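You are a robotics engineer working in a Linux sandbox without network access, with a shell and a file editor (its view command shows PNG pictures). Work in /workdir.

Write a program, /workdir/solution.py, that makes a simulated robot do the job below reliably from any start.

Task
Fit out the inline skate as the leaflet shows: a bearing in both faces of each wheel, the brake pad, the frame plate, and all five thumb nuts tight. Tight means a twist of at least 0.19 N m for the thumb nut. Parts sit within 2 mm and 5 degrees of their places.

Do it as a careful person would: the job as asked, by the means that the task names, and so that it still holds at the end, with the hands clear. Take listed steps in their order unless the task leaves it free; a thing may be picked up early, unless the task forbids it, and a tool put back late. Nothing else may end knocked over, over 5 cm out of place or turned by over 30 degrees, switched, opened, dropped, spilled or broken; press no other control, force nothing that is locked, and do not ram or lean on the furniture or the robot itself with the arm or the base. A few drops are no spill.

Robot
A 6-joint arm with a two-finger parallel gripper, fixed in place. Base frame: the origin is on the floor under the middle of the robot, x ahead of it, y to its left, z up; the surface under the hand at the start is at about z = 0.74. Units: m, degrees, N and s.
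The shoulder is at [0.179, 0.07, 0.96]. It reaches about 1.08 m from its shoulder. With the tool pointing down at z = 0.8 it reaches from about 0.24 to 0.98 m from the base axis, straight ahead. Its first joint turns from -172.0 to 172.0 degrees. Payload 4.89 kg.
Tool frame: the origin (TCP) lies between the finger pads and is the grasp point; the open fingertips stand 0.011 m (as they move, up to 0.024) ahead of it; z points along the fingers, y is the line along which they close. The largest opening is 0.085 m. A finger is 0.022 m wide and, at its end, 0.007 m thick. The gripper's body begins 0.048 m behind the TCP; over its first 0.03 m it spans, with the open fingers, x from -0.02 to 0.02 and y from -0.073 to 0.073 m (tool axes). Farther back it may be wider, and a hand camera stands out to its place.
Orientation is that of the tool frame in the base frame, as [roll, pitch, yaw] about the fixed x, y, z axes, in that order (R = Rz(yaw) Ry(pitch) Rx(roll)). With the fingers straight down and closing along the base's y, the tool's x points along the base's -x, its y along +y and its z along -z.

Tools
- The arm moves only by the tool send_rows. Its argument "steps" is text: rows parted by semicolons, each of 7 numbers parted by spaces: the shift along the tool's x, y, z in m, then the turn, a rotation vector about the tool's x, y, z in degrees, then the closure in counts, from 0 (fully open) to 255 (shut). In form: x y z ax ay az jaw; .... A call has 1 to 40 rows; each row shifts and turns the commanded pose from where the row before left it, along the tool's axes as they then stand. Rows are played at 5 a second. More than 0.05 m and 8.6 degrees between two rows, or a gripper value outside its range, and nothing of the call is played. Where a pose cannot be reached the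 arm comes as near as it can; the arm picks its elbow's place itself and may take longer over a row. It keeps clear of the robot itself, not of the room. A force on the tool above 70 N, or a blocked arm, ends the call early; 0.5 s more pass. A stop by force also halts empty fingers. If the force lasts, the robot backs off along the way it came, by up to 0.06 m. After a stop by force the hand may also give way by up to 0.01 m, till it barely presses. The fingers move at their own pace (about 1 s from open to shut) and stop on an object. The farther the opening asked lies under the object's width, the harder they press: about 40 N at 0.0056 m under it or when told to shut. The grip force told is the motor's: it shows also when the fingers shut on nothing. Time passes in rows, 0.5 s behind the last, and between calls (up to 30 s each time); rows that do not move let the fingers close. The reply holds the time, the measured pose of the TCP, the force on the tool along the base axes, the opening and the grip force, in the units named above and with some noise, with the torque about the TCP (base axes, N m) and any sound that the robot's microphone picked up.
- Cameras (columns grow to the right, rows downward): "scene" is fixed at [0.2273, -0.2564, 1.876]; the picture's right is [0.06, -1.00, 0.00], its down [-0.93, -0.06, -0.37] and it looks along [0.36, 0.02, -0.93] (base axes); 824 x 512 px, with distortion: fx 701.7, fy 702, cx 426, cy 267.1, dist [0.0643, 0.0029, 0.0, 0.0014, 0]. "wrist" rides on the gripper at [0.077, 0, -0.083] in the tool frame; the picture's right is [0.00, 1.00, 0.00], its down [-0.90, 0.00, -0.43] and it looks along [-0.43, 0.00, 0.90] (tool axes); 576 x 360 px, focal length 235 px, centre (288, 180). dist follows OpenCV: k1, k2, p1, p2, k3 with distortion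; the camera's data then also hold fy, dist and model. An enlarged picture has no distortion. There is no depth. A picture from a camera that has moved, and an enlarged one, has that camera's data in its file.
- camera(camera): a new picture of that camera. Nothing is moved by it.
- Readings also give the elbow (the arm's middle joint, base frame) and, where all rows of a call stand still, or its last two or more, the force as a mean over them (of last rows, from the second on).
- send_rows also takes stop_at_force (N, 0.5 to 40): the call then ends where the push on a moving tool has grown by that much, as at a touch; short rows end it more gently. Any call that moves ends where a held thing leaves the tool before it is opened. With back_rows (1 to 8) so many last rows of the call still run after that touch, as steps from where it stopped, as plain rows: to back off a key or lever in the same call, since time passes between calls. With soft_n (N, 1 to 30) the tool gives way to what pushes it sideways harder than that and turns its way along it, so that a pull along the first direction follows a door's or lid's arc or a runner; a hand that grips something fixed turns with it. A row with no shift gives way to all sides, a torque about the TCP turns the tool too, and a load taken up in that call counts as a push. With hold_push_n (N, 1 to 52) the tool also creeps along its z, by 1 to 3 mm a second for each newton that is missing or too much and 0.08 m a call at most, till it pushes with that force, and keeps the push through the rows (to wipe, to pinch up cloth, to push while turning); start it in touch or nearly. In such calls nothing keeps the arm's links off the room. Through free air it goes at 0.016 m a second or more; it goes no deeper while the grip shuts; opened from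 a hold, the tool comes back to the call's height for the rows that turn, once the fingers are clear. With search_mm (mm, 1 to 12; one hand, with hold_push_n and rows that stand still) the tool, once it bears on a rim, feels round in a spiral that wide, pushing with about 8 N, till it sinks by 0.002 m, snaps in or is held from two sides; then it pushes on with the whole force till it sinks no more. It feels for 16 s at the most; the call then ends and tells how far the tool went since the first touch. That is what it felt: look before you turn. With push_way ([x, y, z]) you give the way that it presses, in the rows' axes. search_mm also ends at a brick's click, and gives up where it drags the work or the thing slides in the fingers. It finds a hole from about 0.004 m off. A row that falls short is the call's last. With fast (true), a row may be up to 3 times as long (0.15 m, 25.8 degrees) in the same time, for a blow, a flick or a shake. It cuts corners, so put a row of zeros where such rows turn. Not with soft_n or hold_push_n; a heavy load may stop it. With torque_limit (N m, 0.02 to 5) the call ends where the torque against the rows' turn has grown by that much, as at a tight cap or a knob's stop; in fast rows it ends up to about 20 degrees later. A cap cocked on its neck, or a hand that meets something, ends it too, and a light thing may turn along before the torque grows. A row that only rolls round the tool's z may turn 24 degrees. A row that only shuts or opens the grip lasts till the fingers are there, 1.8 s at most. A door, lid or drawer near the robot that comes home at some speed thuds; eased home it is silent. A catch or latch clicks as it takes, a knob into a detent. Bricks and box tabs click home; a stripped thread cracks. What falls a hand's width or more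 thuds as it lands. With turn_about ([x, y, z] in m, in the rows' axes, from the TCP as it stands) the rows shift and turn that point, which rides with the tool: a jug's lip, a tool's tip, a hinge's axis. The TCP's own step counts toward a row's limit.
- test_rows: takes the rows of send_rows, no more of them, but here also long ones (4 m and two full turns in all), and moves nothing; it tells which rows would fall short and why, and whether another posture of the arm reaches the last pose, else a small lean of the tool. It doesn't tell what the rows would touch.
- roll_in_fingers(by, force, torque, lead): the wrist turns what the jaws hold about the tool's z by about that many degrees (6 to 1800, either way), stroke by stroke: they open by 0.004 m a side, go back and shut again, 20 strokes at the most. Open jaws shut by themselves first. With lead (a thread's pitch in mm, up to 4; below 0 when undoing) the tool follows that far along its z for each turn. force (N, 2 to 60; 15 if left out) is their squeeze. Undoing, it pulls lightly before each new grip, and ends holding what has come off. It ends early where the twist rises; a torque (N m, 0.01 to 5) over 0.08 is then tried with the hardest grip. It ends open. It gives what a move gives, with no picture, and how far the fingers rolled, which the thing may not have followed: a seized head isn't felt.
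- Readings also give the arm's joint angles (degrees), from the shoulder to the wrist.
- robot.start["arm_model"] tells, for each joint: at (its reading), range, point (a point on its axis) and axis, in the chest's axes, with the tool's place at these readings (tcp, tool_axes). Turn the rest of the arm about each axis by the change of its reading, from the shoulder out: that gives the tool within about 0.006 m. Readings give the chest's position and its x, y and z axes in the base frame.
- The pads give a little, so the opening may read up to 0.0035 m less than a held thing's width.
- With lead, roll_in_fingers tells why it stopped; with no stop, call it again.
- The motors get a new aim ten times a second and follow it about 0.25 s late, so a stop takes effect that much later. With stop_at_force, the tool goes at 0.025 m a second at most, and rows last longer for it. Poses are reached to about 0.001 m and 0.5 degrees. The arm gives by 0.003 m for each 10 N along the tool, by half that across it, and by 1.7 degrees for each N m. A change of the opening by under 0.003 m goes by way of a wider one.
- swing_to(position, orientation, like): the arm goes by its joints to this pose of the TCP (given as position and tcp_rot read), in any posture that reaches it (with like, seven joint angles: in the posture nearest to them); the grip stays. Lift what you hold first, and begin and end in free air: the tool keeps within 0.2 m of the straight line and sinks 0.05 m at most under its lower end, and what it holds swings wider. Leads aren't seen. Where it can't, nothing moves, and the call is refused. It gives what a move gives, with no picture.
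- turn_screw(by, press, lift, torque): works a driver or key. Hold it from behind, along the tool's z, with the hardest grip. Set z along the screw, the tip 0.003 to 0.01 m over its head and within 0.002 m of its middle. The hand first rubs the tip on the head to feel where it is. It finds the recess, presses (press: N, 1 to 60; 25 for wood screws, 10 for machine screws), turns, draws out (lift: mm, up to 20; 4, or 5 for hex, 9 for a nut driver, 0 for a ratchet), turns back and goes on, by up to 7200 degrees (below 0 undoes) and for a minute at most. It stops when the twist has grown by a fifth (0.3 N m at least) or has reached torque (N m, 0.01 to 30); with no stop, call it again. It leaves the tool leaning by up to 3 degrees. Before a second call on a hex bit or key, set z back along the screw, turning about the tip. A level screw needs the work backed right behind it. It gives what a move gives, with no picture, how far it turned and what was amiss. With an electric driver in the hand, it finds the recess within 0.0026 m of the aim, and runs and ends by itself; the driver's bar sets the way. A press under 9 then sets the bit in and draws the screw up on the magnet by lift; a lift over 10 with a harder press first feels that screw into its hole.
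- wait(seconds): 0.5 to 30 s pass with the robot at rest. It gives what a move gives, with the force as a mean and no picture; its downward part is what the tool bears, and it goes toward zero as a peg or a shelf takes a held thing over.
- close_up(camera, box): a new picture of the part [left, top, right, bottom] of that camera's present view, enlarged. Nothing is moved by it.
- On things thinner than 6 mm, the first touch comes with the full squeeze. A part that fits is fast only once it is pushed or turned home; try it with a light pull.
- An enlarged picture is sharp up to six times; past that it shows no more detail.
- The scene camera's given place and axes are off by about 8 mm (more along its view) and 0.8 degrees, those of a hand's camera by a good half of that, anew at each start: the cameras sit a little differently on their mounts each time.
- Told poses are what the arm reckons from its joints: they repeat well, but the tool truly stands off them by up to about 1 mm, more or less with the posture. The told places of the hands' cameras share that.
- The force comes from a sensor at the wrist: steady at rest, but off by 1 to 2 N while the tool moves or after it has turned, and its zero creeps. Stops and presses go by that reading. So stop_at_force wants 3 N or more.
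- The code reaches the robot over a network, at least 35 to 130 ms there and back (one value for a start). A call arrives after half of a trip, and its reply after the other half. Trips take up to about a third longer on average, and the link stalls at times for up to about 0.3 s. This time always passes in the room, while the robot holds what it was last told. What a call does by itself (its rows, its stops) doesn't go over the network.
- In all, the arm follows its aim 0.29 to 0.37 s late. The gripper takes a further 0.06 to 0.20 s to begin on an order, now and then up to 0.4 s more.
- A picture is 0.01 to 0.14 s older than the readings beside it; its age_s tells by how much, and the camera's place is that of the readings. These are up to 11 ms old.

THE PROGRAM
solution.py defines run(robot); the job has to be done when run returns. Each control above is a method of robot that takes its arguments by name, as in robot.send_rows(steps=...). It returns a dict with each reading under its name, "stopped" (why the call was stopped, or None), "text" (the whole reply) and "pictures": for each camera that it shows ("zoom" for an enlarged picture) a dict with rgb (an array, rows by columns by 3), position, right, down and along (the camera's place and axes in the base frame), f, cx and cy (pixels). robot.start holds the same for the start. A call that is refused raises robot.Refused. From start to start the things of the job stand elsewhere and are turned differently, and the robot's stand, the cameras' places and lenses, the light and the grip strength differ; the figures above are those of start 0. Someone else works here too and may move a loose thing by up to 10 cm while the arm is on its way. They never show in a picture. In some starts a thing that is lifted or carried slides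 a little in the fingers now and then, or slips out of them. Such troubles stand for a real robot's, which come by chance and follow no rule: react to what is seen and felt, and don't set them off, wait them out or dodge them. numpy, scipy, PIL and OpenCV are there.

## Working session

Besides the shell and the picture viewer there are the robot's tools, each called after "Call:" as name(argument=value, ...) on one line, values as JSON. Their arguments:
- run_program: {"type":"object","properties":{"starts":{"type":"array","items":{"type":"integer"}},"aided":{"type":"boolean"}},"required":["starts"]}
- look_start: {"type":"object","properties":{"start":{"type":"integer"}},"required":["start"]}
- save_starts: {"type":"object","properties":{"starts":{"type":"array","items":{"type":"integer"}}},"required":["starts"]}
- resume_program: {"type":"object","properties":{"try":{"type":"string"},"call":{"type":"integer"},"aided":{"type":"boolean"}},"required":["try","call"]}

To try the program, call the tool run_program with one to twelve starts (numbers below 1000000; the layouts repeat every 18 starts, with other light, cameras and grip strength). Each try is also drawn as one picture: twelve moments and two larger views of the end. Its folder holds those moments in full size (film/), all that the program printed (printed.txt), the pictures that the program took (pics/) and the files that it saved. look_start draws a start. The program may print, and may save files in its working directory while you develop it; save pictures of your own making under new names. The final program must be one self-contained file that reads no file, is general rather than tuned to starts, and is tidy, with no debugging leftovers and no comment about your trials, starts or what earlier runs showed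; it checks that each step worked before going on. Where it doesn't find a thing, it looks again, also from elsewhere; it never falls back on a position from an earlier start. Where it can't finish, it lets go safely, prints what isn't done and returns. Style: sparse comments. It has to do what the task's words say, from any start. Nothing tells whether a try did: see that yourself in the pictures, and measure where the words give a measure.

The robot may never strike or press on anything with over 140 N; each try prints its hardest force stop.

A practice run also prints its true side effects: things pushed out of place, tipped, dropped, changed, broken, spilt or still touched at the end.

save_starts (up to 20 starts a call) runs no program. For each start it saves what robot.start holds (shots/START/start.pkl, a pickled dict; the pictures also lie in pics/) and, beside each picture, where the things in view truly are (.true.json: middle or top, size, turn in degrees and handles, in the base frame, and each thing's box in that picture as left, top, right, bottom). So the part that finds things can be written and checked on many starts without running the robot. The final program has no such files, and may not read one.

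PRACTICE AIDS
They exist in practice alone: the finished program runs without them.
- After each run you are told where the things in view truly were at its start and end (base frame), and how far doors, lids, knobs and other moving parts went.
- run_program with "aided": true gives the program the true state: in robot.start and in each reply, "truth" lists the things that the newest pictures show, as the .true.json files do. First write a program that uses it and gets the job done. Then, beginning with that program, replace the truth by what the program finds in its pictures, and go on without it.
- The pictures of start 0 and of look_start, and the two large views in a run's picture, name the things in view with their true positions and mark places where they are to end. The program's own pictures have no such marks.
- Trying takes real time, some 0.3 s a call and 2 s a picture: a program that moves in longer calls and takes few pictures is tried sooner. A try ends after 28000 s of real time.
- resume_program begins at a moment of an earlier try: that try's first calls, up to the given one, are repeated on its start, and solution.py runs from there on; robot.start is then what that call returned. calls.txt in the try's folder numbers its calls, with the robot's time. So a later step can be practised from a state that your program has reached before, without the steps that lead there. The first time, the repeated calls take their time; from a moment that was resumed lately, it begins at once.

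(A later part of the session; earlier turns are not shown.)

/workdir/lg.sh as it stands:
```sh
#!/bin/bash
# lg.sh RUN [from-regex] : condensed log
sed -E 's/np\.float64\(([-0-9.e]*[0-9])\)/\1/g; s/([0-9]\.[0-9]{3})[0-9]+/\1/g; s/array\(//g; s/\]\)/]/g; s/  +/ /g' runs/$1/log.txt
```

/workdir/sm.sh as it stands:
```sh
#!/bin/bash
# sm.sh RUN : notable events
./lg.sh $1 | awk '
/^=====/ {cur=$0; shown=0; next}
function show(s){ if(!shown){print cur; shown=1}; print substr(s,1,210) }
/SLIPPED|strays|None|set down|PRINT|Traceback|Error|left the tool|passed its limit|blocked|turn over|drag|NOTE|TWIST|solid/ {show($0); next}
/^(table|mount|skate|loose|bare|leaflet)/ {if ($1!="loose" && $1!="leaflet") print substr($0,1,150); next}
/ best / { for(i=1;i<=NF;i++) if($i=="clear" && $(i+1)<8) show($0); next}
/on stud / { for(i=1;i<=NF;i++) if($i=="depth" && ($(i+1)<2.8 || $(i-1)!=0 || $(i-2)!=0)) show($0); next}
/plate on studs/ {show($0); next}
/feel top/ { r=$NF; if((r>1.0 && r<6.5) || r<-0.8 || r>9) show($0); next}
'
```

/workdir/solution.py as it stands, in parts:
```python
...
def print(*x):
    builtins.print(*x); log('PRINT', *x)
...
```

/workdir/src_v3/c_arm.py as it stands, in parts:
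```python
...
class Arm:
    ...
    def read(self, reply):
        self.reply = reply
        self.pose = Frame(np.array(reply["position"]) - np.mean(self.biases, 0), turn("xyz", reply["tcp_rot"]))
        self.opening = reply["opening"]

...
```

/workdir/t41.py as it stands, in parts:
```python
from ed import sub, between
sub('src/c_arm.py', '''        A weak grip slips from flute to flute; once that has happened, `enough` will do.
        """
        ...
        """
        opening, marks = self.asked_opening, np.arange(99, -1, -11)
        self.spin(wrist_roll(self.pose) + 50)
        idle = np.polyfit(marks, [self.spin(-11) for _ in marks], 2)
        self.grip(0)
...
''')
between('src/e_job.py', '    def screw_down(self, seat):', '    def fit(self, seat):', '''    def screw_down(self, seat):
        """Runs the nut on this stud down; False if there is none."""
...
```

```bash
cd /workdir && sed -i "s#'src/c_arm.py'#'c_arm'#; s#'src/e_job.py'#'e_job'#; s#np.arange(99, -1, -11)#np.arange(100, -1, -20)#; s#self.spin(wrist_roll(self.pose) + 50)#self.spin(wrist_roll(self.pose) + 70)#; s#self.spin(-11) for#self.spin(-20) for#" t41.py && python3 t41.py && sed -n '/def screw_down/,/def fit(self/p' src/e_job.py && sed -n '/def spin/,/def look/p' src/c_arm.py && python3 build.py debug && python3 -c "import ast;ast.parse(open('solution.py').read())"
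```

```text
    def screw_down(self, seat):
        """Runs the nut on this stud down; False if there is none."""
        rise = self.feel_top(STUDS[seat.stud], seat.top, 0, 5)
        return rise > 3 * MM and self.tighten(seat, rise) > 0

    def tighten(self, seat, rise=0.0):
        """Turns the nut that stands `rise` too high till it is home and tight; how many goes it took, 0 if it has gone."""
        arm, room = self.arm, self.room
        for go, margin in enumerate((0.025, 0.025, 0.02, 0.015, 0.01, 0.005), 1):
            tips = seat.top + rise - NUT.height + 3.5 * MM
            pose = Frame(room.skate.to_base(STUDS[seat.stud] + (tips + fingertip_length(0)) * UP), down(room.facing))
            arm.grip(NUT.release + 4 * MM)
            self.travel(pose.shifted(0.02 * UP))
            arm.settle_at(pose.shifted(0.016 * UP))
            twist, there = 0, True
            if not arm.feel(pose):
                for _ in range(4 if rise > 1.6 * MM else go % 2 == 0):
                    seated, there = arm.roll(1800 if rise > 1.6 * MM else 360), arm.opening > NUT.width
                    if seated or not there or arm.pose.origin[2] < pose.origin[2] - rise - MM:
                        break
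                twist = there and arm.tighten(TIGHT_TWIST + 2 * margin)
            self.twists[seat.name] = twist
            arm.back_off(0.03)
            if not there:
                return 0
            rise = self.feel_top(STUDS[seat.stud], seat.top, 0, 5)
            if twist > TIGHT_TWIST + margin and rise < 1.6 * MM:
                break
        if rise > 1.6 * MM:
            raise Trouble(f"{seat.name} does not run down")
        return go

    def check_nuts(self):
        """Tries the nuts again till none gives, since one may slacken as its neighbours pull the plate down."""
        for _ in range(3):
            #D log("===== check nuts", STATE["calls"], self.arm.reply["time_s"])
            if max([self.tighten(seat) for seat in OVER_PLATE]) <= 1:
                break
        slack = [name for name, twist in self.twists.items() if twist < TIGHT_TWIST]
        if slack:
            raise Trouble(" and ".join(slack) + " did not bear the twist")

    def fit(self, seat):
    def spin(self, degrees):
        """Turns the downward tool about its own axis; the twist that the wrist then reads."""
        count = int(abs(degrees) // 20) + 1
        self.play([self.row(spin=(0, 0, degrees / count))] * count)
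        self.adopt(self.reply)
        return self.reply["moment"][2]

    def tighten(self, enough):
        """Turns the nut between the open fingers in small steps; the twist that it bore at the last one.

        A weak grip slips from flute to flute; once that has happened, `enough` will do.
        The sensor's zero changes with the wrist's angle, so it is first read along the whole stroke.
        """
        opening, marks = self.asked_opening, np.arange(100, -1, -20)
        self.spin(wrist_roll(self.pose) + 70)
        idle = np.polyfit(marks, [self.spin(-20) for _ in marks], 2)
        self.grip(0)
        #D twists = []
        for angle in range(3, 100, 3):
            loaded = self.spin(3)
            #D twists.append(loaded - np.polyval(idle, angle))
            if loaded - np.polyval(idle, angle) > (AIMED_TWIST if angle < 35 else enough):
                break
        self.grip(opening)
        #D log("TWIST", np.array(twists), "idle", np.polyval(idle, [0, 50, 99]), "here %.2f open %.2f" % (np.polyval(idle, angle), self.reply["moment"][2]))
        return loaded - (self.reply["moment"][2] + self.spin(0)) / 2

    def look(self, target=None, zoom=1.0):
1783 lines
```

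Call:
run_program(starts=[31,49,41,42], aided=true)

```text
start 31: the program ran to its end; ended at 2220 s after 860 calls; force stops 0; side effects: none; picture: runs/032_start31/film.png
truly, at the start (base frame, m): ball bearing middle [0.541, 0.141, 0.76], turned -91.0 degrees; ball bearing middle [0.54, 0.085, 0.76], turned -91.0 degrees; ball bearing middle [0.597, 0.14, 0.76], turned -91.0 degrees; ball bearing middle [0.596, 0.084, 0.76], turned -91.0 degrees; ball bearing middle [0.653, 0.14, 0.76], turned -91.0 degrees; ball bearing middle [0.652, 0.084, 0.76], turned -91.0 degrees; ball bearing middle [0.709, 0.139, 0.76], turned -91.0 degrees; ball bearing middle [0.708, 0.083, 0.76], turned -91.0 degrees; skate wheel middle [0.591, 0.237, 0.751], turned -148.0 degrees; skate wheel middle [0.513, -0.015, 0.751], turned -91.0 degrees; skate wheel middle [0.583, 0.34, 0.751], turned 31.0 degrees; skate wheel middle [0.734, 0.224, 0.751], turned -170.0 degrees; brake pad middle [0.657, -0.599, 0.751], turned 175.0 degrees; outer frame plate middle [0.675, -0.416, 0.755], turned -3.0 degrees; thumb nut middle [0.489, -0.582, 0.747], turned -47.0 degrees; thumb nut middle [0.871, -0.251, 0.747], turned 47.0 degrees
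truly, at the end (base frame, m): skate wheel middle [0.6, -0.1, 0.798], turned -149.0 degrees; skate wheel middle [0.6, -0.037, 0.798], turned -92.0 degrees; skate wheel middle [0.6, -0.161, 0.798], turned 30.0 degrees; skate wheel middle [0.6, -0.223, 0.798], turned 161.0 degrees; brake pad middle [0.608, -0.28, 0.798], turned 175.0 degrees; outer frame plate middle [0.611, -0.158, 0.813], turned -90.0 degrees; thumb nut middle [0.6, -0.223, 0.823], turned -45.0 degrees; thumb nut middle [0.608, -0.28, 0.822], turned -39.0 degrees; thumb nut middle [0.6, -0.037, 0.823], turned 159.0 degrees; thumb nut middle [0.6, -0.161, 0.823], turned 46.0 degrees; thumb nut middle [0.6, -0.099, 0.823], turned 154.0 degrees; bearing board middle [0.624, 0.112, 0.751], turned -91.0 degrees; frame rest middle [0.675, -0.416, 0.746], turned -3.0 degrees
The skate is fitted out; the nuts bore 0.28, 0.29, 0.32, 0.28, 0.30 N m.

start 49: the program ran to its end; ended at 2101 s after 786 calls; force stops 0; side effects: none; picture: runs/032_start49/film.png
truly, at the start (base frame, m): ball bearing middle [0.54, 0.141, 0.76], turned -91.0 degrees; ball bearing middle [0.54, 0.085, 0.76], turned -91.0 degrees; ball bearing middle [0.596, 0.141, 0.76], turned -91.0 degrees; ball bearing middle [0.596, 0.085, 0.76], turned -91.0 degrees; ball bearing middle [0.652, 0.14, 0.76], turned -91.0 degrees; ball bearing middle [0.652, 0.084, 0.76], turned -91.0 degrees; ball bearing middle [0.708, 0.139, 0.76], turned -91.0 degrees; ball bearing middle [0.708, 0.083, 0.76], turned -91.0 degrees; skate wheel middle [0.591, 0.237, 0.751], turned -148.0 degrees; skate wheel middle [0.513, -0.015, 0.751], turned -91.0 degrees; skate wheel middle [0.583, 0.34, 0.751], turned 31.0 degrees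; skate wheel middle [0.734, 0.224, 0.751], turned -170.0 degrees; brake pad middle [0.658, -0.599, 0.751], turned 175.0 degrees; outer frame plate middle [0.675, -0.416, 0.755], turned -3.0 degrees; thumb nut middle [0.489, -0.582, 0.747], turned -47.0 degrees; thumb nut middle [0.871, -0.25, 0.747], turned 47.0 degrees
truly, at the end (base frame, m): skate wheel middle [0.6, -0.099, 0.798], turned -150.0 degrees; skate wheel middle [0.6, -0.037, 0.798], turned -92.0 degrees; skate wheel middle [0.601, -0.161, 0.798], turned 31.0 degrees; skate wheel middle [0.6, -0.223, 0.798], turned -170.0 degrees; brake pad middle [0.608, -0.28, 0.798], turned 178.0 degrees; outer frame plate middle [0.611, -0.158, 0.813], turned -90.0 degrees; thumb nut middle [0.6, -0.223, 0.823], turned -47.0 degrees; thumb nut middle [0.608, -0.28, 0.822], turned -42.0 degrees; thumb nut middle [0.6, -0.037, 0.823], turned 157.0 degrees; thumb nut middle [0.6, -0.161, 0.823], turned 48.0 degrees; thumb nut middle [0.6, -0.099, 0.823], turned 153.0 degrees; bearing board middle [0.624, 0.112, 0.751], turned -91.0 degrees; frame rest middle [0.675, -0.416, 0.746], turned -3.0 degrees; leaflet middle [0.893, 0.017, 0.873], turned -88.0 degrees
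The skate is fitted out; the nuts bore 0.34, 0.33, 0.32, 0.34, 0.26 N m.

start 41: the program ran to its end; ended at 2253 s after 899 calls; force stops 0; side effects: none; picture: runs/032_start41/film.png
truly, at the start (base frame, m): ball bearing middle [0.62, 0.046, 0.76], turned -85.0 degrees; ball bearing middle [0.625, -0.01, 0.76], turned -85.0 degrees; ball bearing middle [0.676, 0.051, 0.76], turned -85.0 degrees; ball bearing middle [0.681, -0.004, 0.76], turned -85.0 degrees; ball bearing middle [0.732, 0.056, 0.76], turned -85.0 degrees; ball bearing middle [0.737, 0.001, 0.76], turned -85.0 degrees; ball bearing middle [0.787, 0.062, 0.76], turned -85.0 degrees; ball bearing middle [0.792, 0.006, 0.76], turned -85.0 degrees; skate wheel middle [0.603, 0.197, 0.751], turned -140.0 degrees; skate wheel middle [0.568, -0.124, 0.751], turned -53.0 degrees; skate wheel middle [0.87, 0.242, 0.751], turned 152.0 degrees; skate wheel middle [0.718, 0.163, 0.751], turned -78.0 degrees; brake pad middle [0.849, -0.591, 0.751], turned -75.0 degrees; outer frame plate middle [0.7, -0.505, 0.755], turned 0.0 degrees; thumb nut middle [0.92, -0.487, 0.747], turned -114.0 degrees; thumb nut middle [0.627, -0.621, 0.747], turned 103.0 degrees
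truly, at the end (base frame, m): skate wheel middle [0.651, -0.199, 0.798], turned -140.0 degrees; skate wheel middle [0.65, -0.137, 0.798], turned -54.0 degrees; skate wheel middle [0.65, -0.323, 0.798], turned 152.0 degrees; skate wheel middle [0.65, -0.261, 0.798], turned -77.0 degrees; brake pad middle [0.658, -0.38, 0.798], turned -69.0 degrees; outer frame plate middle [0.661, -0.258, 0.813], turned -90.0 degrees; thumb nut middle [0.658, -0.38, 0.822], turned 174.0 degrees; thumb nut middle [0.65, -0.261, 0.823], turned 103.0 degrees; thumb nut middle [0.65, -0.137, 0.823], turned 159.0 degrees; thumb nut middle [0.65, -0.199, 0.823], turned 172.0 degrees; thumb nut middle [0.65, -0.323, 0.823], turned -15.0 degrees; frame rest middle [0.7, -0.505, 0.746], turned 0.0 degrees; bearing board middle [0.706, 0.026, 0.751], turned -85.0 degrees; leaflet middle [0.943, -0.127, 0.873], turned -89.0 degrees
The skate is fitted out; the nuts bore 0.31, 0.28, 0.32, 0.35, 0.30 N m.

start 42: the program ran to its end; ended at 2142 s after 808 calls; force stops 0; side effects: none; picture: runs/032_start42/film.png
truly, at the start (base frame, m): ball bearing middle [0.638, -0.053, 0.76], turned -134.0 degrees; ball bearing middle [0.599, -0.093, 0.76], turned -134.0 degrees; ball bearing middle [0.679, -0.092, 0.76], turned -134.0 degrees; ball bearing middle [0.64, -0.132, 0.76], turned -134.0 degrees; ball bearing middle [0.719, -0.131, 0.76], turned -134.0 degrees; ball bearing middle [0.68, -0.171, 0.76], turned -134.0 degrees; ball bearing middle [0.759, -0.17, 0.76], turned -134.0 degrees; ball bearing middle [0.72, -0.21, 0.76], turned -134.0 degrees; skate wheel middle [0.715, 0.111, 0.751], turned 114.0 degrees; skate wheel middle [0.783, -0.016, 0.751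], turned 83.0 degrees; skate wheel middle [0.556, -0.011, 0.751], turned -5.0 degrees; skate wheel middle [0.903, -0.119, 0.751], turned 24.0 degrees; brake pad middle [0.308, -0.666, 0.751], turned -130.0 degrees; outer frame plate middle [0.318, -0.472, 0.755], turned -44.0 degrees; thumb nut middle [0.283, -0.302, 0.747], turned 153.0 degrees; thumb nut middle [0.091, -0.601, 0.747], turned -149.0 degrees
truly, at the end (base frame, m): skate wheel middle [0.496, -0.212, 0.798], turned 115.0 degrees; skate wheel middle [0.452, -0.255, 0.798], turned 83.0 degrees; skate wheel middle [0.539, -0.168, 0.798], turned -5.0 degrees; skate wheel middle [0.408, -0.299, 0.798], turned -6.0 degrees; brake pad middle [0.373, -0.345, 0.798], turned -131.0 degrees; outer frame plate middle [0.461, -0.261, 0.813], turned -135.0 degrees; thumb nut middle [0.54, -0.168, 0.823], turned 153.0 degrees; thumb nut middle [0.452, -0.255, 0.823], turned -150.0 degrees; thumb nut middle [0.373, -0.345, 0.822], turned -86.0 degrees; thumb nut middle [0.496, -0.211, 0.823], turned -127.0 degrees; thumb nut middle [0.408, -0.299, 0.823], turned 164.0 degrees; frame rest middle [0.318, -0.472, 0.746], turned -44.0 degrees; bearing board middle [0.679, -0.131, 0.751], turned -134.0 degrees; leaflet middle [0.763, -0.367, 0.873], turned -135.0 degrees
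The skate is fitted out; the nuts bore 0.45, 0.30, 0.37, 0.40, 0.32 N m.
```

```bash
cd /workdir && for s in 31 49 41 42; do echo "######## $s"; ./sm.sh 032_start$s | grep -v -E "^(bare|mount|table|skate)" | cut -c1-200; done
```

```text
######## 31
===== wheel 4 194 363.4
 204 381.5 w448 travel/slide_on/fit 34 [523. 26.4 811.4] yaw 40 lag 266.9 F [0.2, -0.6, -0.1] op 0.0 19.8 ['stopped in row 18: the held thing left the tool; the commanded pose is now the measured one'
SLIPPED
strays wheel [[-311.26, -85.98, 22. ]]
 measure wheel None
 solid wheel 3 [513.36 154.49 759.55] tilt 31 way -179 margin -0.30 misfit 0.39 ([0.513, 0.154, 0.76], 163.0, 31, [0.732, 0.787]
 set down [660.5 292.19 739.74] lean -27 [-0.03 0.62 -0.62]
===== brake pad 344 628.8
 on stud brake pad 0 0 depth 1.4 [ 0.27 -0.34 86.1 ]
 on stud brake pad 0 0 depth 0.9 [ 0.28 0.18 86.6 ]
 on stud brake pad 0 1 depth 2.2 [ 0.04 -0.71 85.3 ]
===== plate 373 680.5
 plate on studs 0 0 [ 0.41 0.19 82.27] ([0.609, -0.158, 0.83], -90.0, 25, [0.816, 0.844]
===== thumb nut 1 402 742.7
TWIST [0.02 0.08 0.2 0.29] idle [ 0.02 -0.03 -0.08] here 0.01 open 0.01
===== thumb nut 2 449 977.3
TWIST [0.05 0.16 0.26 0.3 ] idle [ 0.04 -0.03 -0.09] here 0.02 open 0.01
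===== thumb nut 3 499 1218.8
TWIST [0.16 0.14 0.09 0.06 0.05 0.14 0.27 0.29] idle [ 0. -0.07 -0.11] here -0.04 open -0.05
===== thumb nut 4 551 1451.1
 set down [ 510.5 -217.81 739.74] lean 0 [ 0.81 -0.29 3.6 ]
TWIST [0.12 0.11 0.08 0.04 0.15 0.24 0.26 0.22 0.2 0.16 0.12 0.08 0.05 0.04 0.15 0.25] idle [-0. -0.05 -0.11] here -0.05 open -0.03
===== thumb nut 5 626 1719.4
 set down [ 870.5 -307.81 739.74] lean 9 [ 0.13 -0.15 -0.4 ]
TWIST [0.19 0.18 0.18 0.16 0.13 0.11 0.09 0.07 0.03 0.14 0.17 0.22 0.16 0.15 0.15 0.14 0.12 0.08 0.03 0.05 0.12 0.2 0.26] idle [ 0.03 -0.04 -0.1 ] here -0.07 open -0.09
===== check nuts 708 2008.6
TWIST [0.06 0.04 0.15 0.26 0.26 0.22 0.18 0.17 0.13 0.08 0.06 0.06 0.17 0.27] idle [ 0.06 -0.02 -0.08] here -0.01 open -0.01
TWIST [0.02 0.13 0.22 0.29] idle [ 0.04 -0.02 -0.07] here 0.03 open 0.03
TWIST [0.2 0.16 0.12 0.08 0.04 0.12 0.23 0.32] idle [ 0.03 -0.04 -0.09] here -0.00 open 0.00
TWIST [0.14 0.1 0.04 0.06 0.16 0.26 0.25 0.2 0.2 0.14 0.1 0.1 0.03 0.06 0.15 0.25] idle [ 0.05 -0.01 -0.07] here -0.01 open -0.04
TWIST [0.09 0.2 0.28] idle [ 0.01 -0.05 -0.12] here -0.00 open -0.01
PRINT The skate is fitted out; the nuts bore 0.28, 0.29, 0.32, 0.28, 0.30 N m.
######## 49
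===== wheel 2 153 280.3
 measure wheel None
 at hover wheel [590.66 237.63 740.25] None
 measure wheel None
strays wheel [[-426.92, -78.43, 22. ]]
===== brake pad 323 588.3
 on stud brake pad 0 0 depth 2.6 [ 0.17 -0.45 84.9 ]
===== plate 343 628.7
 plate on studs 0 0 [ 0.37 -0.36 82.67] ([0.61, -0.157, 0.83], -90.0, 25, [0.817, 0.844]
===== thumb nut 1 375 695.9
TWIST [0.06 0.12 0.24 0.27 0.35] idle [ 0.01 -0.03 -0.06] here -0.01 open 0.00
===== thumb nut 2 420 925.4
TWIST [0.12 0.24 0.27 0.32] idle [ 0.04 -0.02 -0.05] here 0.02 open 0.01
===== thumb nut 3 470 1164.6
TWIST [0.2 0.15 0.14 0.09 0.09 0.22 0.3 ] idle [ 0.01 -0.03 -0.06] here -0.01 open -0.01
===== thumb nut 4 518 1389.5
TWIST [0.2 0.16 0.11 0.05 0.14 0.24 0.32] idle [ 0. -0.02 -0.08] here -0.00 open -0.02
===== thumb nut 5 570 1621.5
 set down [ 870.27 -307.87 740.25] lean 9 [-0.64 -0.2 0.1 ]
TWIST [0.26 0.27 0.24 0.23 0.24 0.21 0.18 0.16 0.12 0.05 0.13 0.19 0.24] idle [ 0. -0.03 -0.07] here -0.02 open -0.03
===== check nuts 643 1899.1
TWIST [0.12 0.05 0.13 0.25 0.35] idle [ 0.01 -0.02 -0.06] here 0.00 open 0.01
TWIST [0.08 0.09 0.21 0.31] idle [ 0.04 -0.02 -0.06] here 0.02 open 0.01
TWIST [0.2 0.17 0.15 0.11 0.12 0.24 0.32] idle [-0.01 -0.04 -0.07] here -0.02 open -0.02
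TWIST [0.19 0.17 0.12 0.09 0.12 0.23 0.35] idle [ 0. -0.04 -0.06] here -0.02 open 0.00
TWIST [0.11 0.19 0.26 0.28 0.19 0.22 0.19 0.19 0.15 0.07 0.08 0.08 0.18 0.26] idle [ 0.01 -0.02 -0.07] here -0.02 open -0.02
PRINT The skate is fitted out; the nuts bore 0.34, 0.33, 0.32, 0.34, 0.26 N m.
######## 41
===== brake pad 375 665.0
 set down [ 690.69 -599.07 740.56] lean 18 [-0.15 -0.57 -0.1 ]
===== plate 409 731.8
 plate on studs 0 0 [ 0.07 0.14 87.95] ([0.66, -0.258, 0.836], -90.0, 25, [0.822, 0.849]
 plate on studs 0 -1 [ 0.46 -1.01 82.67] ([0.659, -0.258, 0.83], -90.0, 25, [0.816, 0.845]
===== thumb nut 1 445 803.0
TWIST [0.28 0.24 0.23 0.2 0.17 0.14 0.1 0.06 0.16 0.23 0.28 0.31] idle [ 0.04 -0.04 -0.11] here -0.02 open -0.02
===== thumb nut 2 501 1036.7
TWIST [0.13 0.09 0.05 0.16 0.28 0.3 ] idle [ 0.04 -0.05 -0.13] here 0.00 open 0.02
===== thumb nut 3 551 1264.3
TWIST [0.16 0.14 0.11 0.04 0.11 0.22 0.33] idle [ 0.04 -0.05 -0.11] here 0.00 open 0.01
===== thumb nut 4 604 1497.0
 set down [ 680.69 -609.07 740.56] lean 27 [ 0.08 -0.17 0.1 ]
TWIST [0.12 0.06 0.12 0.21 0.32] idle [ 0.02 -0.06 -0.13] here -0.01 open -0.01
===== thumb nut 5 669 1753.3
 set down [ 690.69 -589.07 740.56] lean 21 [ 0.02 -0.03 -0.3 ]
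TWIST [0.15 0.12 0.12 0.12 0.06 0.1 0.17 0.21 0.27 0.22 0.22 0.21 0.18 0.15 0.12 0.09 0.05 0.16 0.22 0.29] idle [ 0.03 -0.07 -0.12] here -0.09 open -0.08
===== check nuts 758 2050.6
TWIST [0.27 0.32] idle [ 0.04 -0.04 -0.1 ] here 0.03 open 0.04
TWIST [0.12 0.09 0.08 0.19 0.28] idle [ 0.02 -0.06 -0.11] here -0.00 open 0.00
TWIST [0.18 0.14 0.13 0.05 0.15 0.24 0.32] idle [ 0.03 -0.04 -0.1 ] here -0.00 open -0.01
TWIST [0.12 0.06 0.14 0.26 0.34] idle [ 0.02 -0.05 -0.12] here 0.00 open 0.00
TWIST [0.24 0.24 0.23 0.17 0.17 0.14 0.06 0.05 0.15 0.24 0.3 ] idle [ 0. -0.08 -0.14] here -0.05 open -0.05
PRINT The skate is fitted out; the nuts bore 0.31, 0.28, 0.32, 0.35, 0.30 N m.
######## 42
===== plate 345 630.2
 plate on studs 0 0 [ 0.23 0.11 82.55] ([0.461, -0.26, 0.83], -135.0, 25, [0.817, 0.843]
===== thumb nut 1 377 695.0
TWIST [0.27 0.28 0.35] idle [ 0. -0.01 -0.01] here -0.00 open 0.00
===== thumb nut 2 426 929.2
TWIST [0.28 0.27 0.42] idle [ 0. -0. -0.02] here 0.00 open 0.00
===== thumb nut 3 473 1160.9
TWIST [0.14 0.07 0.2 0.25 0.1 0.36] idle [-0.01 -0.01 -0.01] here -0.01 open 0.01
===== thumb nut 4 525 1401.5
TWIST [0.21 0.14 0.04 0.15 0.23 0.26 0.26 0.17 0.36] idle [ 0.01 0. -0.01] here 0.01 open 0.00
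===== thumb nut 5 580 1642.5
 set down [ 533.6 -593.43 740.03] lean 12 [ 0.18 -0.27 0. ]
TWIST [0.17 0.2 0.19 0.16 0.1 0.13 0.19 0.21 0.31] idle [ 0.01 -0.01 -0.01] here -0.00 open 0.00
===== check nuts 688 1963.8
TWIST [0.45] idle [ 0.01 -0.01 0.01] here 0.01 open 0.01
TWIST [0.31] idle [ 0.01 0. -0.01] here 0.01 open 0.01
TWIST [0.25 0.18 0.14 0.1 0.23 0.37] idle [ 0. -0. -0.01] here 0.00 open 0.00
TWIST [0.41] idle [-0. 0. -0.01] here -0.00 open 0.01
TWIST [0.31] idle [ 0.01 0. -0. ] here 0.01 open 0.00
PRINT The skate is fitted out; the nuts bore 0.45, 0.30, 0.37, 0.40, 0.32 N m.
```

View /workdir/runs/032_start31/film.png

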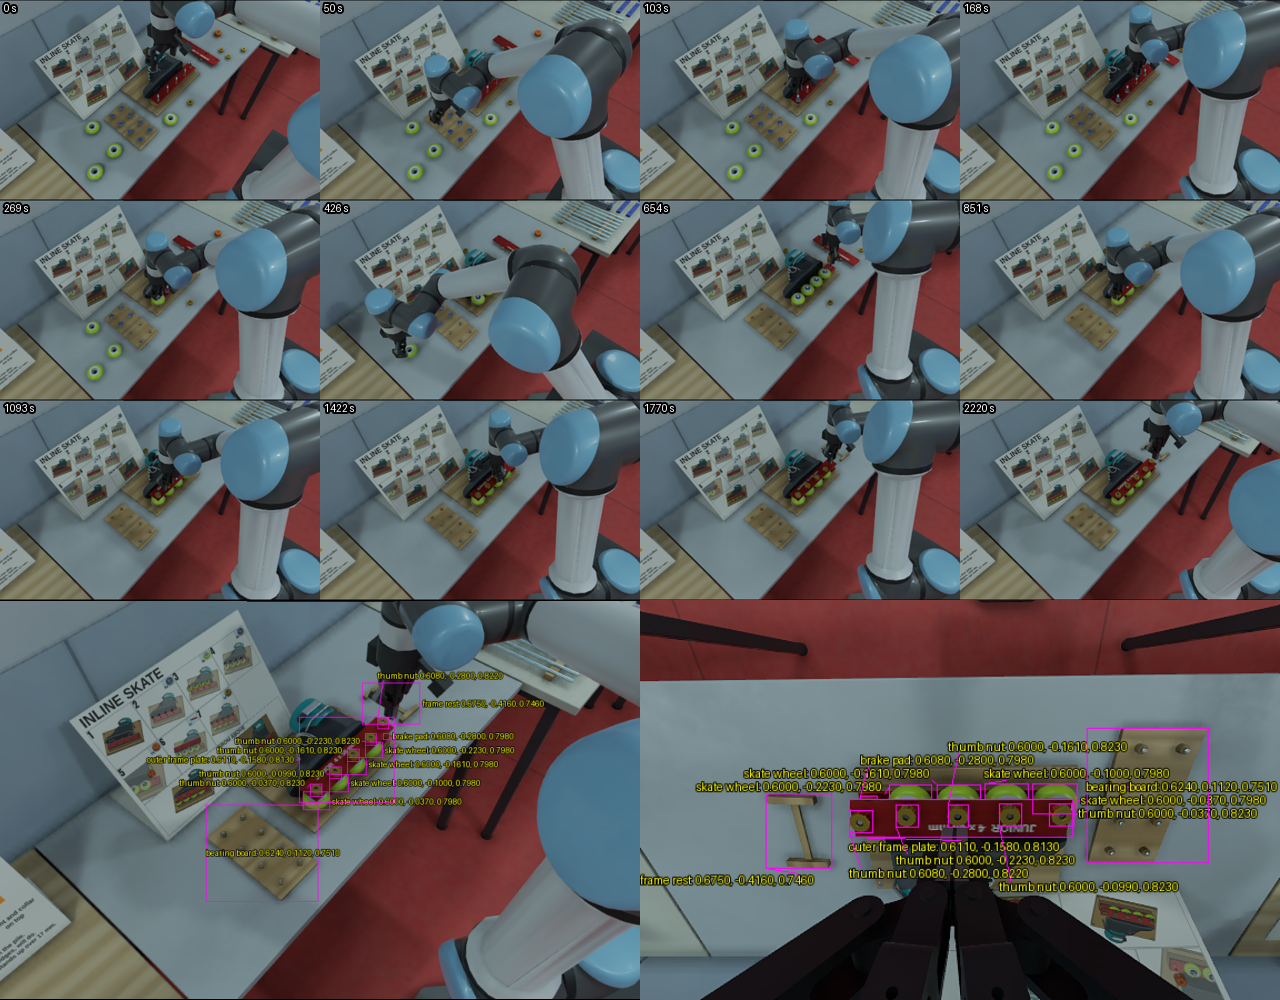

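```bash
cd /workdir && ./lg.sh 032_start42 | awk '/===== thumb nut 5/{f=1} /===== check/{f=0} f' | grep -v -E "spin/|settle_at" | cut -c1-190
```

```text
===== thumb nut 5 580 1642.5
 581 1646.7 w1774 travel/survey/locate/pick/fit 16 [ 782.6 -15. 1148.5] yaw -45 lag 1.3 F [-0.2, -0.9, 0.2] op 0.0 30.7 
 583 1649.1 w1778 travel/survey/locate/pick/fit 8 [ 641.3 -157.3 1148.1] yaw -45 lag 0.5 F [0.1, -1.1, 0.0] op 0.0 31.2 
 585 1651.4 w1781 travel/survey/locate/pick/fit 8 [ 500.2 -298.7 1148.3] yaw -45 lag 0.7 F [-0.2, -0.4, -0.6] op 0.0 30.9 
 587 1653.8 w1785 travel/survey/locate/pick/fit 8 [ 358.7 -441.1 1147.3] yaw -45 lag 1.7 F [0.4, -0.7, -0.4] op 0.0 31.5 
 589 1656.3 w1788 travel/survey/locate/pick/fit 8 [ 216.6 -581.4 1147.8] yaw -45 lag 0.9 F [0.2, -0.5, -0.9] op 0.0 31.0 
 591 1662.5 w1794 travel/survey/locate/pick/fit 22 [740.5 26.3 986.1] yaw -45 lag 2.4 F [0.1, -1.1, -0.2] op 0.0 30.9 
 593 1664.5 w1798 travel/survey/locate/pick/fit 6 [645.3 -67.5 988.3] yaw -45 lag 0.7 F [0.0, -0.6, -0.1] op 0.0 31.1 
 595 1666.4 w1800 travel/survey/locate/pick/fit 6 [ 552.1 -162.1 987.9] yaw -45 lag 0.9 F [0.7, -0.4, 0.0] op 0.0 30.6 
 597 1668.4 w1803 travel/survey/locate/pick/fit 6 [ 457.3 -257. 988.1] yaw -45 lag 1.0 F [0.0, -0.7, -0.7] op 0.0 31.2 
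 599 1670.4 w1805 travel/survey/locate/pick/fit 6 [ 362.6 -350.3 987.9] yaw -45 lag 1.0 F [0.2, -0.6, -0.3] op 0.0 30.7 
 601 1672.4 w1808 travel/survey/locate/pick/fit 6 [ 268.3 -444.8 988. ] yaw -45 lag 0.9 F [-0.2, -1.3, 0.0] op 0.0 30.9 
 603 1674.4 w1810 travel/survey/locate/pick/fit 6 [ 175.1 -539.7 987.9] yaw -45 lag 1.2 F [0.6, -0.6, 0.5] op 0.0 31.3 
 605 1679.6 w1816 travel/survey/locate/pick/fit 22 [ 876.3 -110.2 988.5] yaw -45 lag 3.4 F [1.1, -0.3, 0.1] op 0.0 30.8 
 606 1681.1 w1818 travel/survey/locate/pick/fit 4 [ 874.4 -107.6 988.5] yaw -45 lag 0.5 F [0.9, -0.6, 0.0] op 0.0 30.8 
 608 1683.1 w1820 travel/survey/locate/pick/fit 6 [ 779.9 -202.5 988.6] yaw -45 lag 0.9 F [0.6, 0.0, -0.3] op 0.0 30.8 
 610 1685.1 w1823 travel/survey/locate/pick/fit 6 [ 685.5 -296.2 988.5] yaw -45 lag 1.0 F [-0.5, -0.4, -0.2] op 0.0 31.3 
 612 1687.1 w1826 travel/survey/locate/pick/fit 6 [ 592. -390.3 988.3] yaw -45 lag 0.7 F [0.4, -0.8, -0.7] op 0.0 31.0 
 614 1689.0 w1829 travel/survey/locate/pick/fit 6 [ 496.6 -484.6 988.2] yaw -45 lag 1.2 F [0.1, -0.9, -0.4] op 0.0 30.7 
 616 1691.0 w1832 travel/survey/locate/pick/fit 6 [ 403.2 -579.3 988.1] yaw -45 lag 0.4 F [0.1, -0.4, -0.2] op 0.0 30.6 
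 618 1693.0 w1834 travel/survey/locate/pick/fit 6 [ 309.4 -673.6 988.1] yaw -45 lag 0.7 F [0.1, -0.8, -0.8] op 0.0 31.1 
 best [60 22 0] worth 18.8 clear 26.0 stretch 0.627 roll 73
 620 1698.0 w1840 travel/locate/pick/fit 13 [ 560.5 -533.5 907.6] yaw 13 lag 1.6 F [0.7, -0.1, -0.8] op 0.04 0.1 
 measure thumb nut ([ 563.5 , -535.72, 754.03], 0.990, 0.209, -2.171)
 best [80.03 12. ] worth 0.1 clear 15.8 stretch 0.663 roll 140
 623 1702.0 w1845 travel/pick/fit 12 [ 561.9 -548.3 805.8] yaw 80 lag 1.0 F [1.0, 1.0, -1.5] op 0.04 0.1 
 measure thumb nut ([ 562.92, -535.88, 754.03], 0.982, 0.18, -2.189)
 at hover thumb nut [ 563.5 -535.72 740.03] [-0.57 -0.16 0. ]
 625 1703.6 w1846 grasp/pick/fit 4 [ 561.4 -546.5 794.5] yaw 80 lag 1.0 F [1.6, 1.7, -1.8] op 0.04 0.0 
 626 1705.9 w1848 grasp/pick/fit 8 {'stop_at_force': 6} [ 562.1 -539.4 768. ] yaw 80 lag 1.8 F [0.2, -0.3, 0.3] op 0.04 0.1 
 627 1707.7 w1849 grip/grasp/pick/fit 3 [ 562.2 -539.4 768.1] yaw 80 lag 1.9 F [0.7, 0.1, 0.0] op 0.024 11.3 
 held [ 1.74 0. 27.74] tilt 0
 628 1709.7 w1852 grasp/pick/fit 7 [ 563.1 -539.6 792.6] yaw 80 lag 1.7 F [-0.2, -0.2, -1.0] op 0.024 11.8 
 best [30] worth 17.7 clear 21.2 stretch 0.644 roll 95
 629 1713.5 w1858 travel/set_down/fit 14 [ 529.3 -594.7 803.5] yaw 30 lag 1.3 F [-0.5, -0.9, 0.8] op 0.024 11.9 
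 630 1715.6 w1861 set_down/fit 7 {'stop_at_force': 5} [ 530.4 -595. 775.5] yaw 30 lag 0.7 F [0.2, 0.8, -0.5] op 0.024 11.8 
 631 1717.9 w1865 set_down/fit 14 {'stop_at_force': 5} [ 530.5 -595.3 768.1] yaw 30 lag 12.1 F [0.2, -1.2, 0.7] op 0.024 11.9 ['stopped in row 9: force; ']
 set down [ 533.6 -593.43 740.03] lean 12 [ 0.18 -0.27 0. ]
 632 1719.8 w1868 grip/let_go/set_down/fit 3 [ 530.5 -595.3 768.2] yaw 30 lag 0.1 F [0.0, -1.4, 0.2] op 0.037 0.1 
 633 1721.8 w1870 back_off/let_go/set_down/fit 7 [ 522.7 -600. 816.5] yaw 30 lag 1.4 F [0.1, -1.4, -1.0] op 0.037 0.0 
 best [ 0 22 0] worth 20.6 clear 40.9 stretch 0.631 roll 10
 634 1725.2 w1873 travel/locate/pick/fit 13 [ 534.1 -594.5 907.5] yaw -51 lag 1.3 F [-0.9, -2.3, 1.0] op 0.041 0.1 
 measure thumb nut ([ 533.5 , -593.64, 754.03], 0.986, 0.165, -3.189)
 best [-44.97 0. ] worth 12.0 clear 24.0 stretch 0.650 roll 16
 637 1727.8 w1876 travel/pick/fit 6 [ 533.4 -592.1 806.3] yaw -45 lag 1.4 F [-0.9, -1.9, 0.6] op 0.041 0.1 
 measure thumb nut ([ 533.67, -593.81, 754.03], 0.990, 0.161, -1.416)
 at hover thumb nut [ 533.5 -593.64 740.03] [ 0.17 -0.17 0. ]
 639 1729.4 w1878 grasp/pick/fit 4 [ 534.1 -593.5 794.2] yaw -45 lag 0.5 F [-0.7, -2.5, 0.0] op 0.041 0.1 
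 640 1731.5 w1879 grasp/pick/fit 7 {'stop_at_force': 6} [ 534. -593.5 765.5] yaw -45 lag 1.3 F [-0.6, 0.2, 1.0] op 0.041 0.2 
 641 1733.2 w1881 grip/grasp/pick/fit 3 [ 534. -593.4 765.6] yaw -45 lag 1.3 F [0.2, 0.4, 0.4] op 0.025 14.4 
 held [ 0.08 0. 24.99] tilt 0
 642 1735.3 w1883 grasp/pick/fit 7 [ 533.9 -593.6 791.2] yaw -45 lag 0.8 F [-0.5, 0.6, -0.1] op 0.025 13.8 
 route 2 short 1.6 gap 12.0 load
 643 1741.5 w1890 travel/slide_on/fit 27 [ 374.6 -344.3 865.2] yaw -45 lag 1.2 F [0.0, 0.2, 0.1] op 0.025 14.7 
 in hand thumb nut ([-0.21, -0.01, -0. ], [-1.01, -0. , 1. ], 0.009, 0.234)
 649 1749.6 w1901 slide_on/fit 7 {'stop_at_force': 5} [ 373.7 -344.5 848.9] yaw -45 lag 3.1 F [0.3, 0.1, 1.2] op 0.025 14.5 ['stopped in row 7: force; ']
 on stud thumb nut 5 0 0 depth 4.2 [-0.07 0.01 83.3 ]
 650 1751.1 w1902 grip/let_go/slide_on/fit 3 [ 373.7 -344.4 848.9] yaw -45 lag 0.1 F [0.3, -0.2, 0.9] op 0.033 0.1 
 651 1752.8 w1905 back_off/let_go/slide_on/fit 5 [ 373.2 -345.1 877. ] yaw -45 lag 0.8 F [-0.3, 0.1, -0.7] op 0.033 0.1 
 652 1754.3 w1907 feel_top/screw_down/fit 4 [ 373.2 -344.4 879.8] yaw -45 lag 0.9 F [-0.1, -0.2, -0.1] op 0.0 31.3 
 653 1756.3 w1909 feel_top/screw_down/fit 6 {'stop_at_force': 5} [ 374. -344.2 860.8] yaw -45 lag 3.6 F [0.3, 0.0, 1.2] op 0.0 31.4 ['stopped in row 6: force; ']
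 feel top [121.5 8. 0. ] rise 7.0
 654 1758.0 w1911 feel_top/screw_down/fit 5 [ 374.1 -345. 879.3] yaw -45 lag 0.8 F [0.5, 0.2, -0.2] op 0.0 31.5 
 655 1759.9 w1912 grip/tighten/screw_down/fit 3 [ 374.1 -345. 879.3] yaw -45 lag 0.0 F [0.4, 0.0, 0.2] op 0.037 0.0 
 656 1761.4 w1913 travel/tighten/screw_down/fit 4 [ 373.2 -343.9 870.3] yaw -45 lag 1.0 F [-0.1, -0.2, 0.7] op 0.037 0.0 
 661 1768.8 w1919 tighten/screw_down/fit 4 {'stop_at_force': 6} [ 373.8 -345.1 850.6] yaw -45 lag 0.9 F [-0.4, 0.2, -0.3] op 0.037 0.0 
 662 1834.8 w1972 roll/tighten/screw_down/fit 0 roll [ 373.6 -344.4 847.6] yaw 145 lag 0.0 F [-1.0, -0.7, 0.2] op 0.038 0.0 ['fingers rolled: 1070.0', 'strokes: 7']
 663 1897.8 w2057 roll/tighten/screw_down/fit 0 roll [ 373.3 -344.6 845.4] yaw 145 lag 0.0 F [-0.8, -0.8, 0.1] op 0.038 0.0 ['fingers rolled: 900.0', 'strokes: 6']
 664 1934.6 w2132 roll/tighten/screw_down/fit 0 roll [ 373.6 -344.3 844.3] yaw -57 lag 0.0 F [0.0, -0.2, -0.2] op 0.037 0.0 ['fingers rolled: 241.0', 'strokes: 4', 'stopped: the twist at the
 672 1944.5 w2143 grip/tighten/tighten/screw_down/fit 3 [ 373.8 -344.4 844.4] yaw -14 lag 0.4 F [0.0, 0.6, -1.3] op 0.025 41.6 
 682 1954.1 w2170 grip/tighten/tighten/screw_down/fit 3 [ 374.1 -344.7 844.3] yaw -41 lag 0.5 F [-0.1, 0.2, -0.4] op 0.037 0.1 
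TWIST [0.17 0.2 0.19 0.16 0.1 0.13 0.19 0.21 0.31] idle [ 0.01 -0.01 -0.01] here -0.00 open 0.00
 684 1956.9 w2173 back_off/tighten/screw_down/fit 6 [ 373.4 -344.1 874.6] yaw -41 lag 0.9 F [0.8, 1.3, -1.1] op 0.037 0.0 
 685 1958.3 w2174 feel_top/tighten/screw_down/fit 4 [ 373.7 -344.4 879.4] yaw -45 lag 0.4 F [-0.6, 0.1, -1.2] op 0.0 30.6 
 686 1960.2 w2176 feel_top/tighten/screw_down/fit 6 {'stop_at_force': 5} [ 373.5 -344.6 857.5] yaw -45 lag 0.7 F [0.3, -0.5, 1.3] op 0.0 31.3 
 687 1962.1 w2179 feel_top/tighten/screw_down/fit 7 {'stop_at_force': 5} [ 373.8 -344.6 853.1] yaw -45 lag 4.6 F [0.1, 0.4, 0.2] op 0.0 30.6 ['stopped in row 6: force; ']
 feel top [121.5 8. 0. ] rise -0.7
 688 1963.8 w2181 feel_top/tighten/screw_down/fit 5 [ 373.7 -344.5 879.4] yaw -45 lag 0.4 F [-0.3, 0.5, -1.0] op 0.0 31.3 
```

```bash
cd /workdir && cat build.py && python3 build.py final && cp solution.py final_a.py && python3 -m pyflakes solution.py 2>&1 | head; awk 'length>120{print FILENAME": "FNR": "length}' solution.py; wc -l solution.py; grep -n -E "#" solution.py | head -60
```

```text
import sys,re
# build.py debug|final [main file...]
mode=sys.argv[1]; mains=sys.argv[2:] or ['d_room','e_job']
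parts=[open(f'/workdir/src/{n}.py').read().strip('\n') for n in ['a_head','b_view','c_arm',*mains]]
text='\n\n\n'.join(parts)+'\n'
if mode=='debug': text=re.sub(r'#D ','',text)+open('/workdir/src/z_debug.py').read()
else: text=re.sub(r'(?m)^ *#D .*\n','',text)
open('/workdir/solution.py','w').write(text); compile(text,'solution.py','exec'); print(len(text.split('\n')),'lines')
1702 lines
python3.13: No module named pyflakes
solution.py: 453: 124
solution.py: 471: 126
solution.py: 911: 123
solution.py: 926: 122
solution.py: 937: 126
solution.py: 1243: 128
solution.py: 1302: 122
solution.py: 1363: 124
solution.py: 1397: 122
solution.py: 1472: 123
1701 solution.py
14:# The robot
24:# The skate's frame: x toward the heel, y toward the boot, z up from the table.
33:FIXTURES = np.array([                           # lowest corner, highest corner
34:    [(-167, -35, 0), (155, 192, 12)],           # board
35:    [(-136, -14, 0), (136, 37, 46)],            # frame
36:    [(-152, 37, 0), (120, 85, 103)],            # sole and toe
37:    [(-95, 37, 0), (120, 155, 103)],            # instep
38:    [(-20, 100, 0), (122, 208, 108)],           # shaft
39:    [(-2000, 385, 0), (2000, 900, 900)],        # partition
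40:    [(-2000, 100, 0), (-590, 900, 250)],        # the neighbours' benches
66:    profile: tuple      # its outline as heights and radii, in mm
67:    squeeze: float      # openings asked to grip it, to let it go and to press on it
70:    tips: float         # fingertips above its underside
71:    offset: float = 0   # its middle along the tool's x
72:    yaw: float = 0      # turn of the tool at the stud, to clear sole and neighbours
107:    top: float      # height of the part's top when it is home
108:    floor: float    # height of what lies under the fingertips there
345:    scale: float    # seen size over true size
346:    squash: float   # how much longer it looks along the line of sight than across
426:    if kind is NUT:     # its side mirrors the surroundings and is only a little yellower than they are
465:            if kind is BEARING:     # only the seal that faces the camera is coloured
622:    load: np.ndarray = None     # balls in the tool's frame
784:        self.solids = [(*low, *high, 0) for low, high in FIXTURES]     # boxes, widened in plan by a radius
950:    kind: Kind      # None for the frame plate
951:    grip: Frame     # the part's frame, counted in the tool's
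952:    source: Frame   # where it lay
1004:    # Moving
1040:    # Getting to know the bench
1171:    # Finding and taking round parts
1384:    # Fitting round parts
1526:    # The frame plate
1665:    # The whole job
```

```bash
cd /workdir && awk 'length>120{print FNR": "$0}' solution.py; python3 - <<'EOF'
import ast,re,collections
src=open('/workdir/solution.py').read()
t=ast.parse(src)
names=collections.Counter()
for n in ast.walk(t):
    if isinstance(n,ast.Name) and isinstance(n.ctx,ast.Load): names[n.id]+=1
    if isinstance(n,ast.Attribute) and isinstance(n.ctx,ast.Load): names[n.attr]+=1
for n in ast.walk(t):
    if isinstance(n,(ast.FunctionDef,ast.ClassDef)) and not names[n.name]: print('unused def',n.name)
    if isinstance(n,ast.Name) and isinstance(n.ctx,ast.Store) and not names[n.id]: print('unused',n.id,n.lineno)
    if isinstance(n,ast.Attribute) and isinstance(n.ctx,ast.Store) and not names[n.attr]: print('unused attr',n.attr,n.lineno)
    if isinstance(n,ast.alias) and not names[n.asname or n.name]: print('unused import',n.name)
for f in ast.walk(t):
    if isinstance(f,ast.FunctionDef):
        loads={n.id for n in ast.walk(f) if isinstance(n,ast.Name) and isinstance(n.ctx,ast.Load)}
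        for n in ast.walk(f):
            if isinstance(n,ast.Name) and isinstance(n.ctx,ast.Store) and n.id not in loads and n.id!='_': print('local unused',f.name,n.id,n.lineno)
        for a in f.args.args:
            if a.arg not in loads and a.arg!='self': print('arg unused',f.name,a.arg,f.lineno)
EOF
```

```text
453:     planes = [(view.origin, tangent_planes(view, min(found, key=lambda p: np.linalg.norm(p.mean(0) - view.project(guess)))))
471:     fit = min((least_squares(misfit, [*guess / MM, *start, 0], loss="soft_l1", f_scale=0.3, max_nfev=40) for start in starts),
911:         beyond = min((self.skate.to_local(low[:, :3])[:, 1] + low[:, 3]).max(), self.skate.to_local(pose.origin)[1] + 0.03)
926:             wanted = [min(0.014, *(gap + 0.2 * np.linalg.norm(pose.origin - end) for end, gap in ends)) for pose in poses]
937:             leave, arrive = (within_reach(end.shifted(-retreat * (end.tilt < 170) * end.axes[:, 2])) for end in (start, goal))
1243:         if middle[2] - self.room.table > kind.width / 2 + 5 * MM or not part.tilt and part.origin[2] - self.room.table > 5 * MM:
1302:         pull = max((-length * heading(azimuth(top) + yaw) for length in (0.05, 0.09, 0.13) for yaw in range(-70, 71, 10)),
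1363:             lowest = min(part.origin[2] - kind.reach(part.axes[:, 2], -UP), (fingertip_corners(kind.width) @ axes[2]).min())
1397:         if np.linalg.norm(slide) > 2 * MM or abs(by_size(view, circle)[2] - top[2]) > 4 * MM or abs(circle.squash) > 0.06:
1472:         """Turns the nut that stands `rise` too high till it is home and tight; how many goes it took, 0 if it has gone."""
unused def run
unused def __matmul__
unused def __init__
unused def __init__
unused def __init__
unused def __init__
unused _ 334
unused _ 358
unused _ 271
unused _ 574
unused _ 574
unused _ 580
unused _ 580
unused _ 614
unused _ 701
unused _ 1371
unused _ 1500
unused _ 1509
unused _ 1563
unused _ 1648
unused _ 211
unused _ 1207
unused _ 360
unused _ 1135
unused _ 1482
unused _ 1541
unused _ 1686
unused _ 1686
unused _ 353
unused _ 755
unused _ 77
unused _ 381
unused _ 502
unused _ 1138
unused _ 500
```

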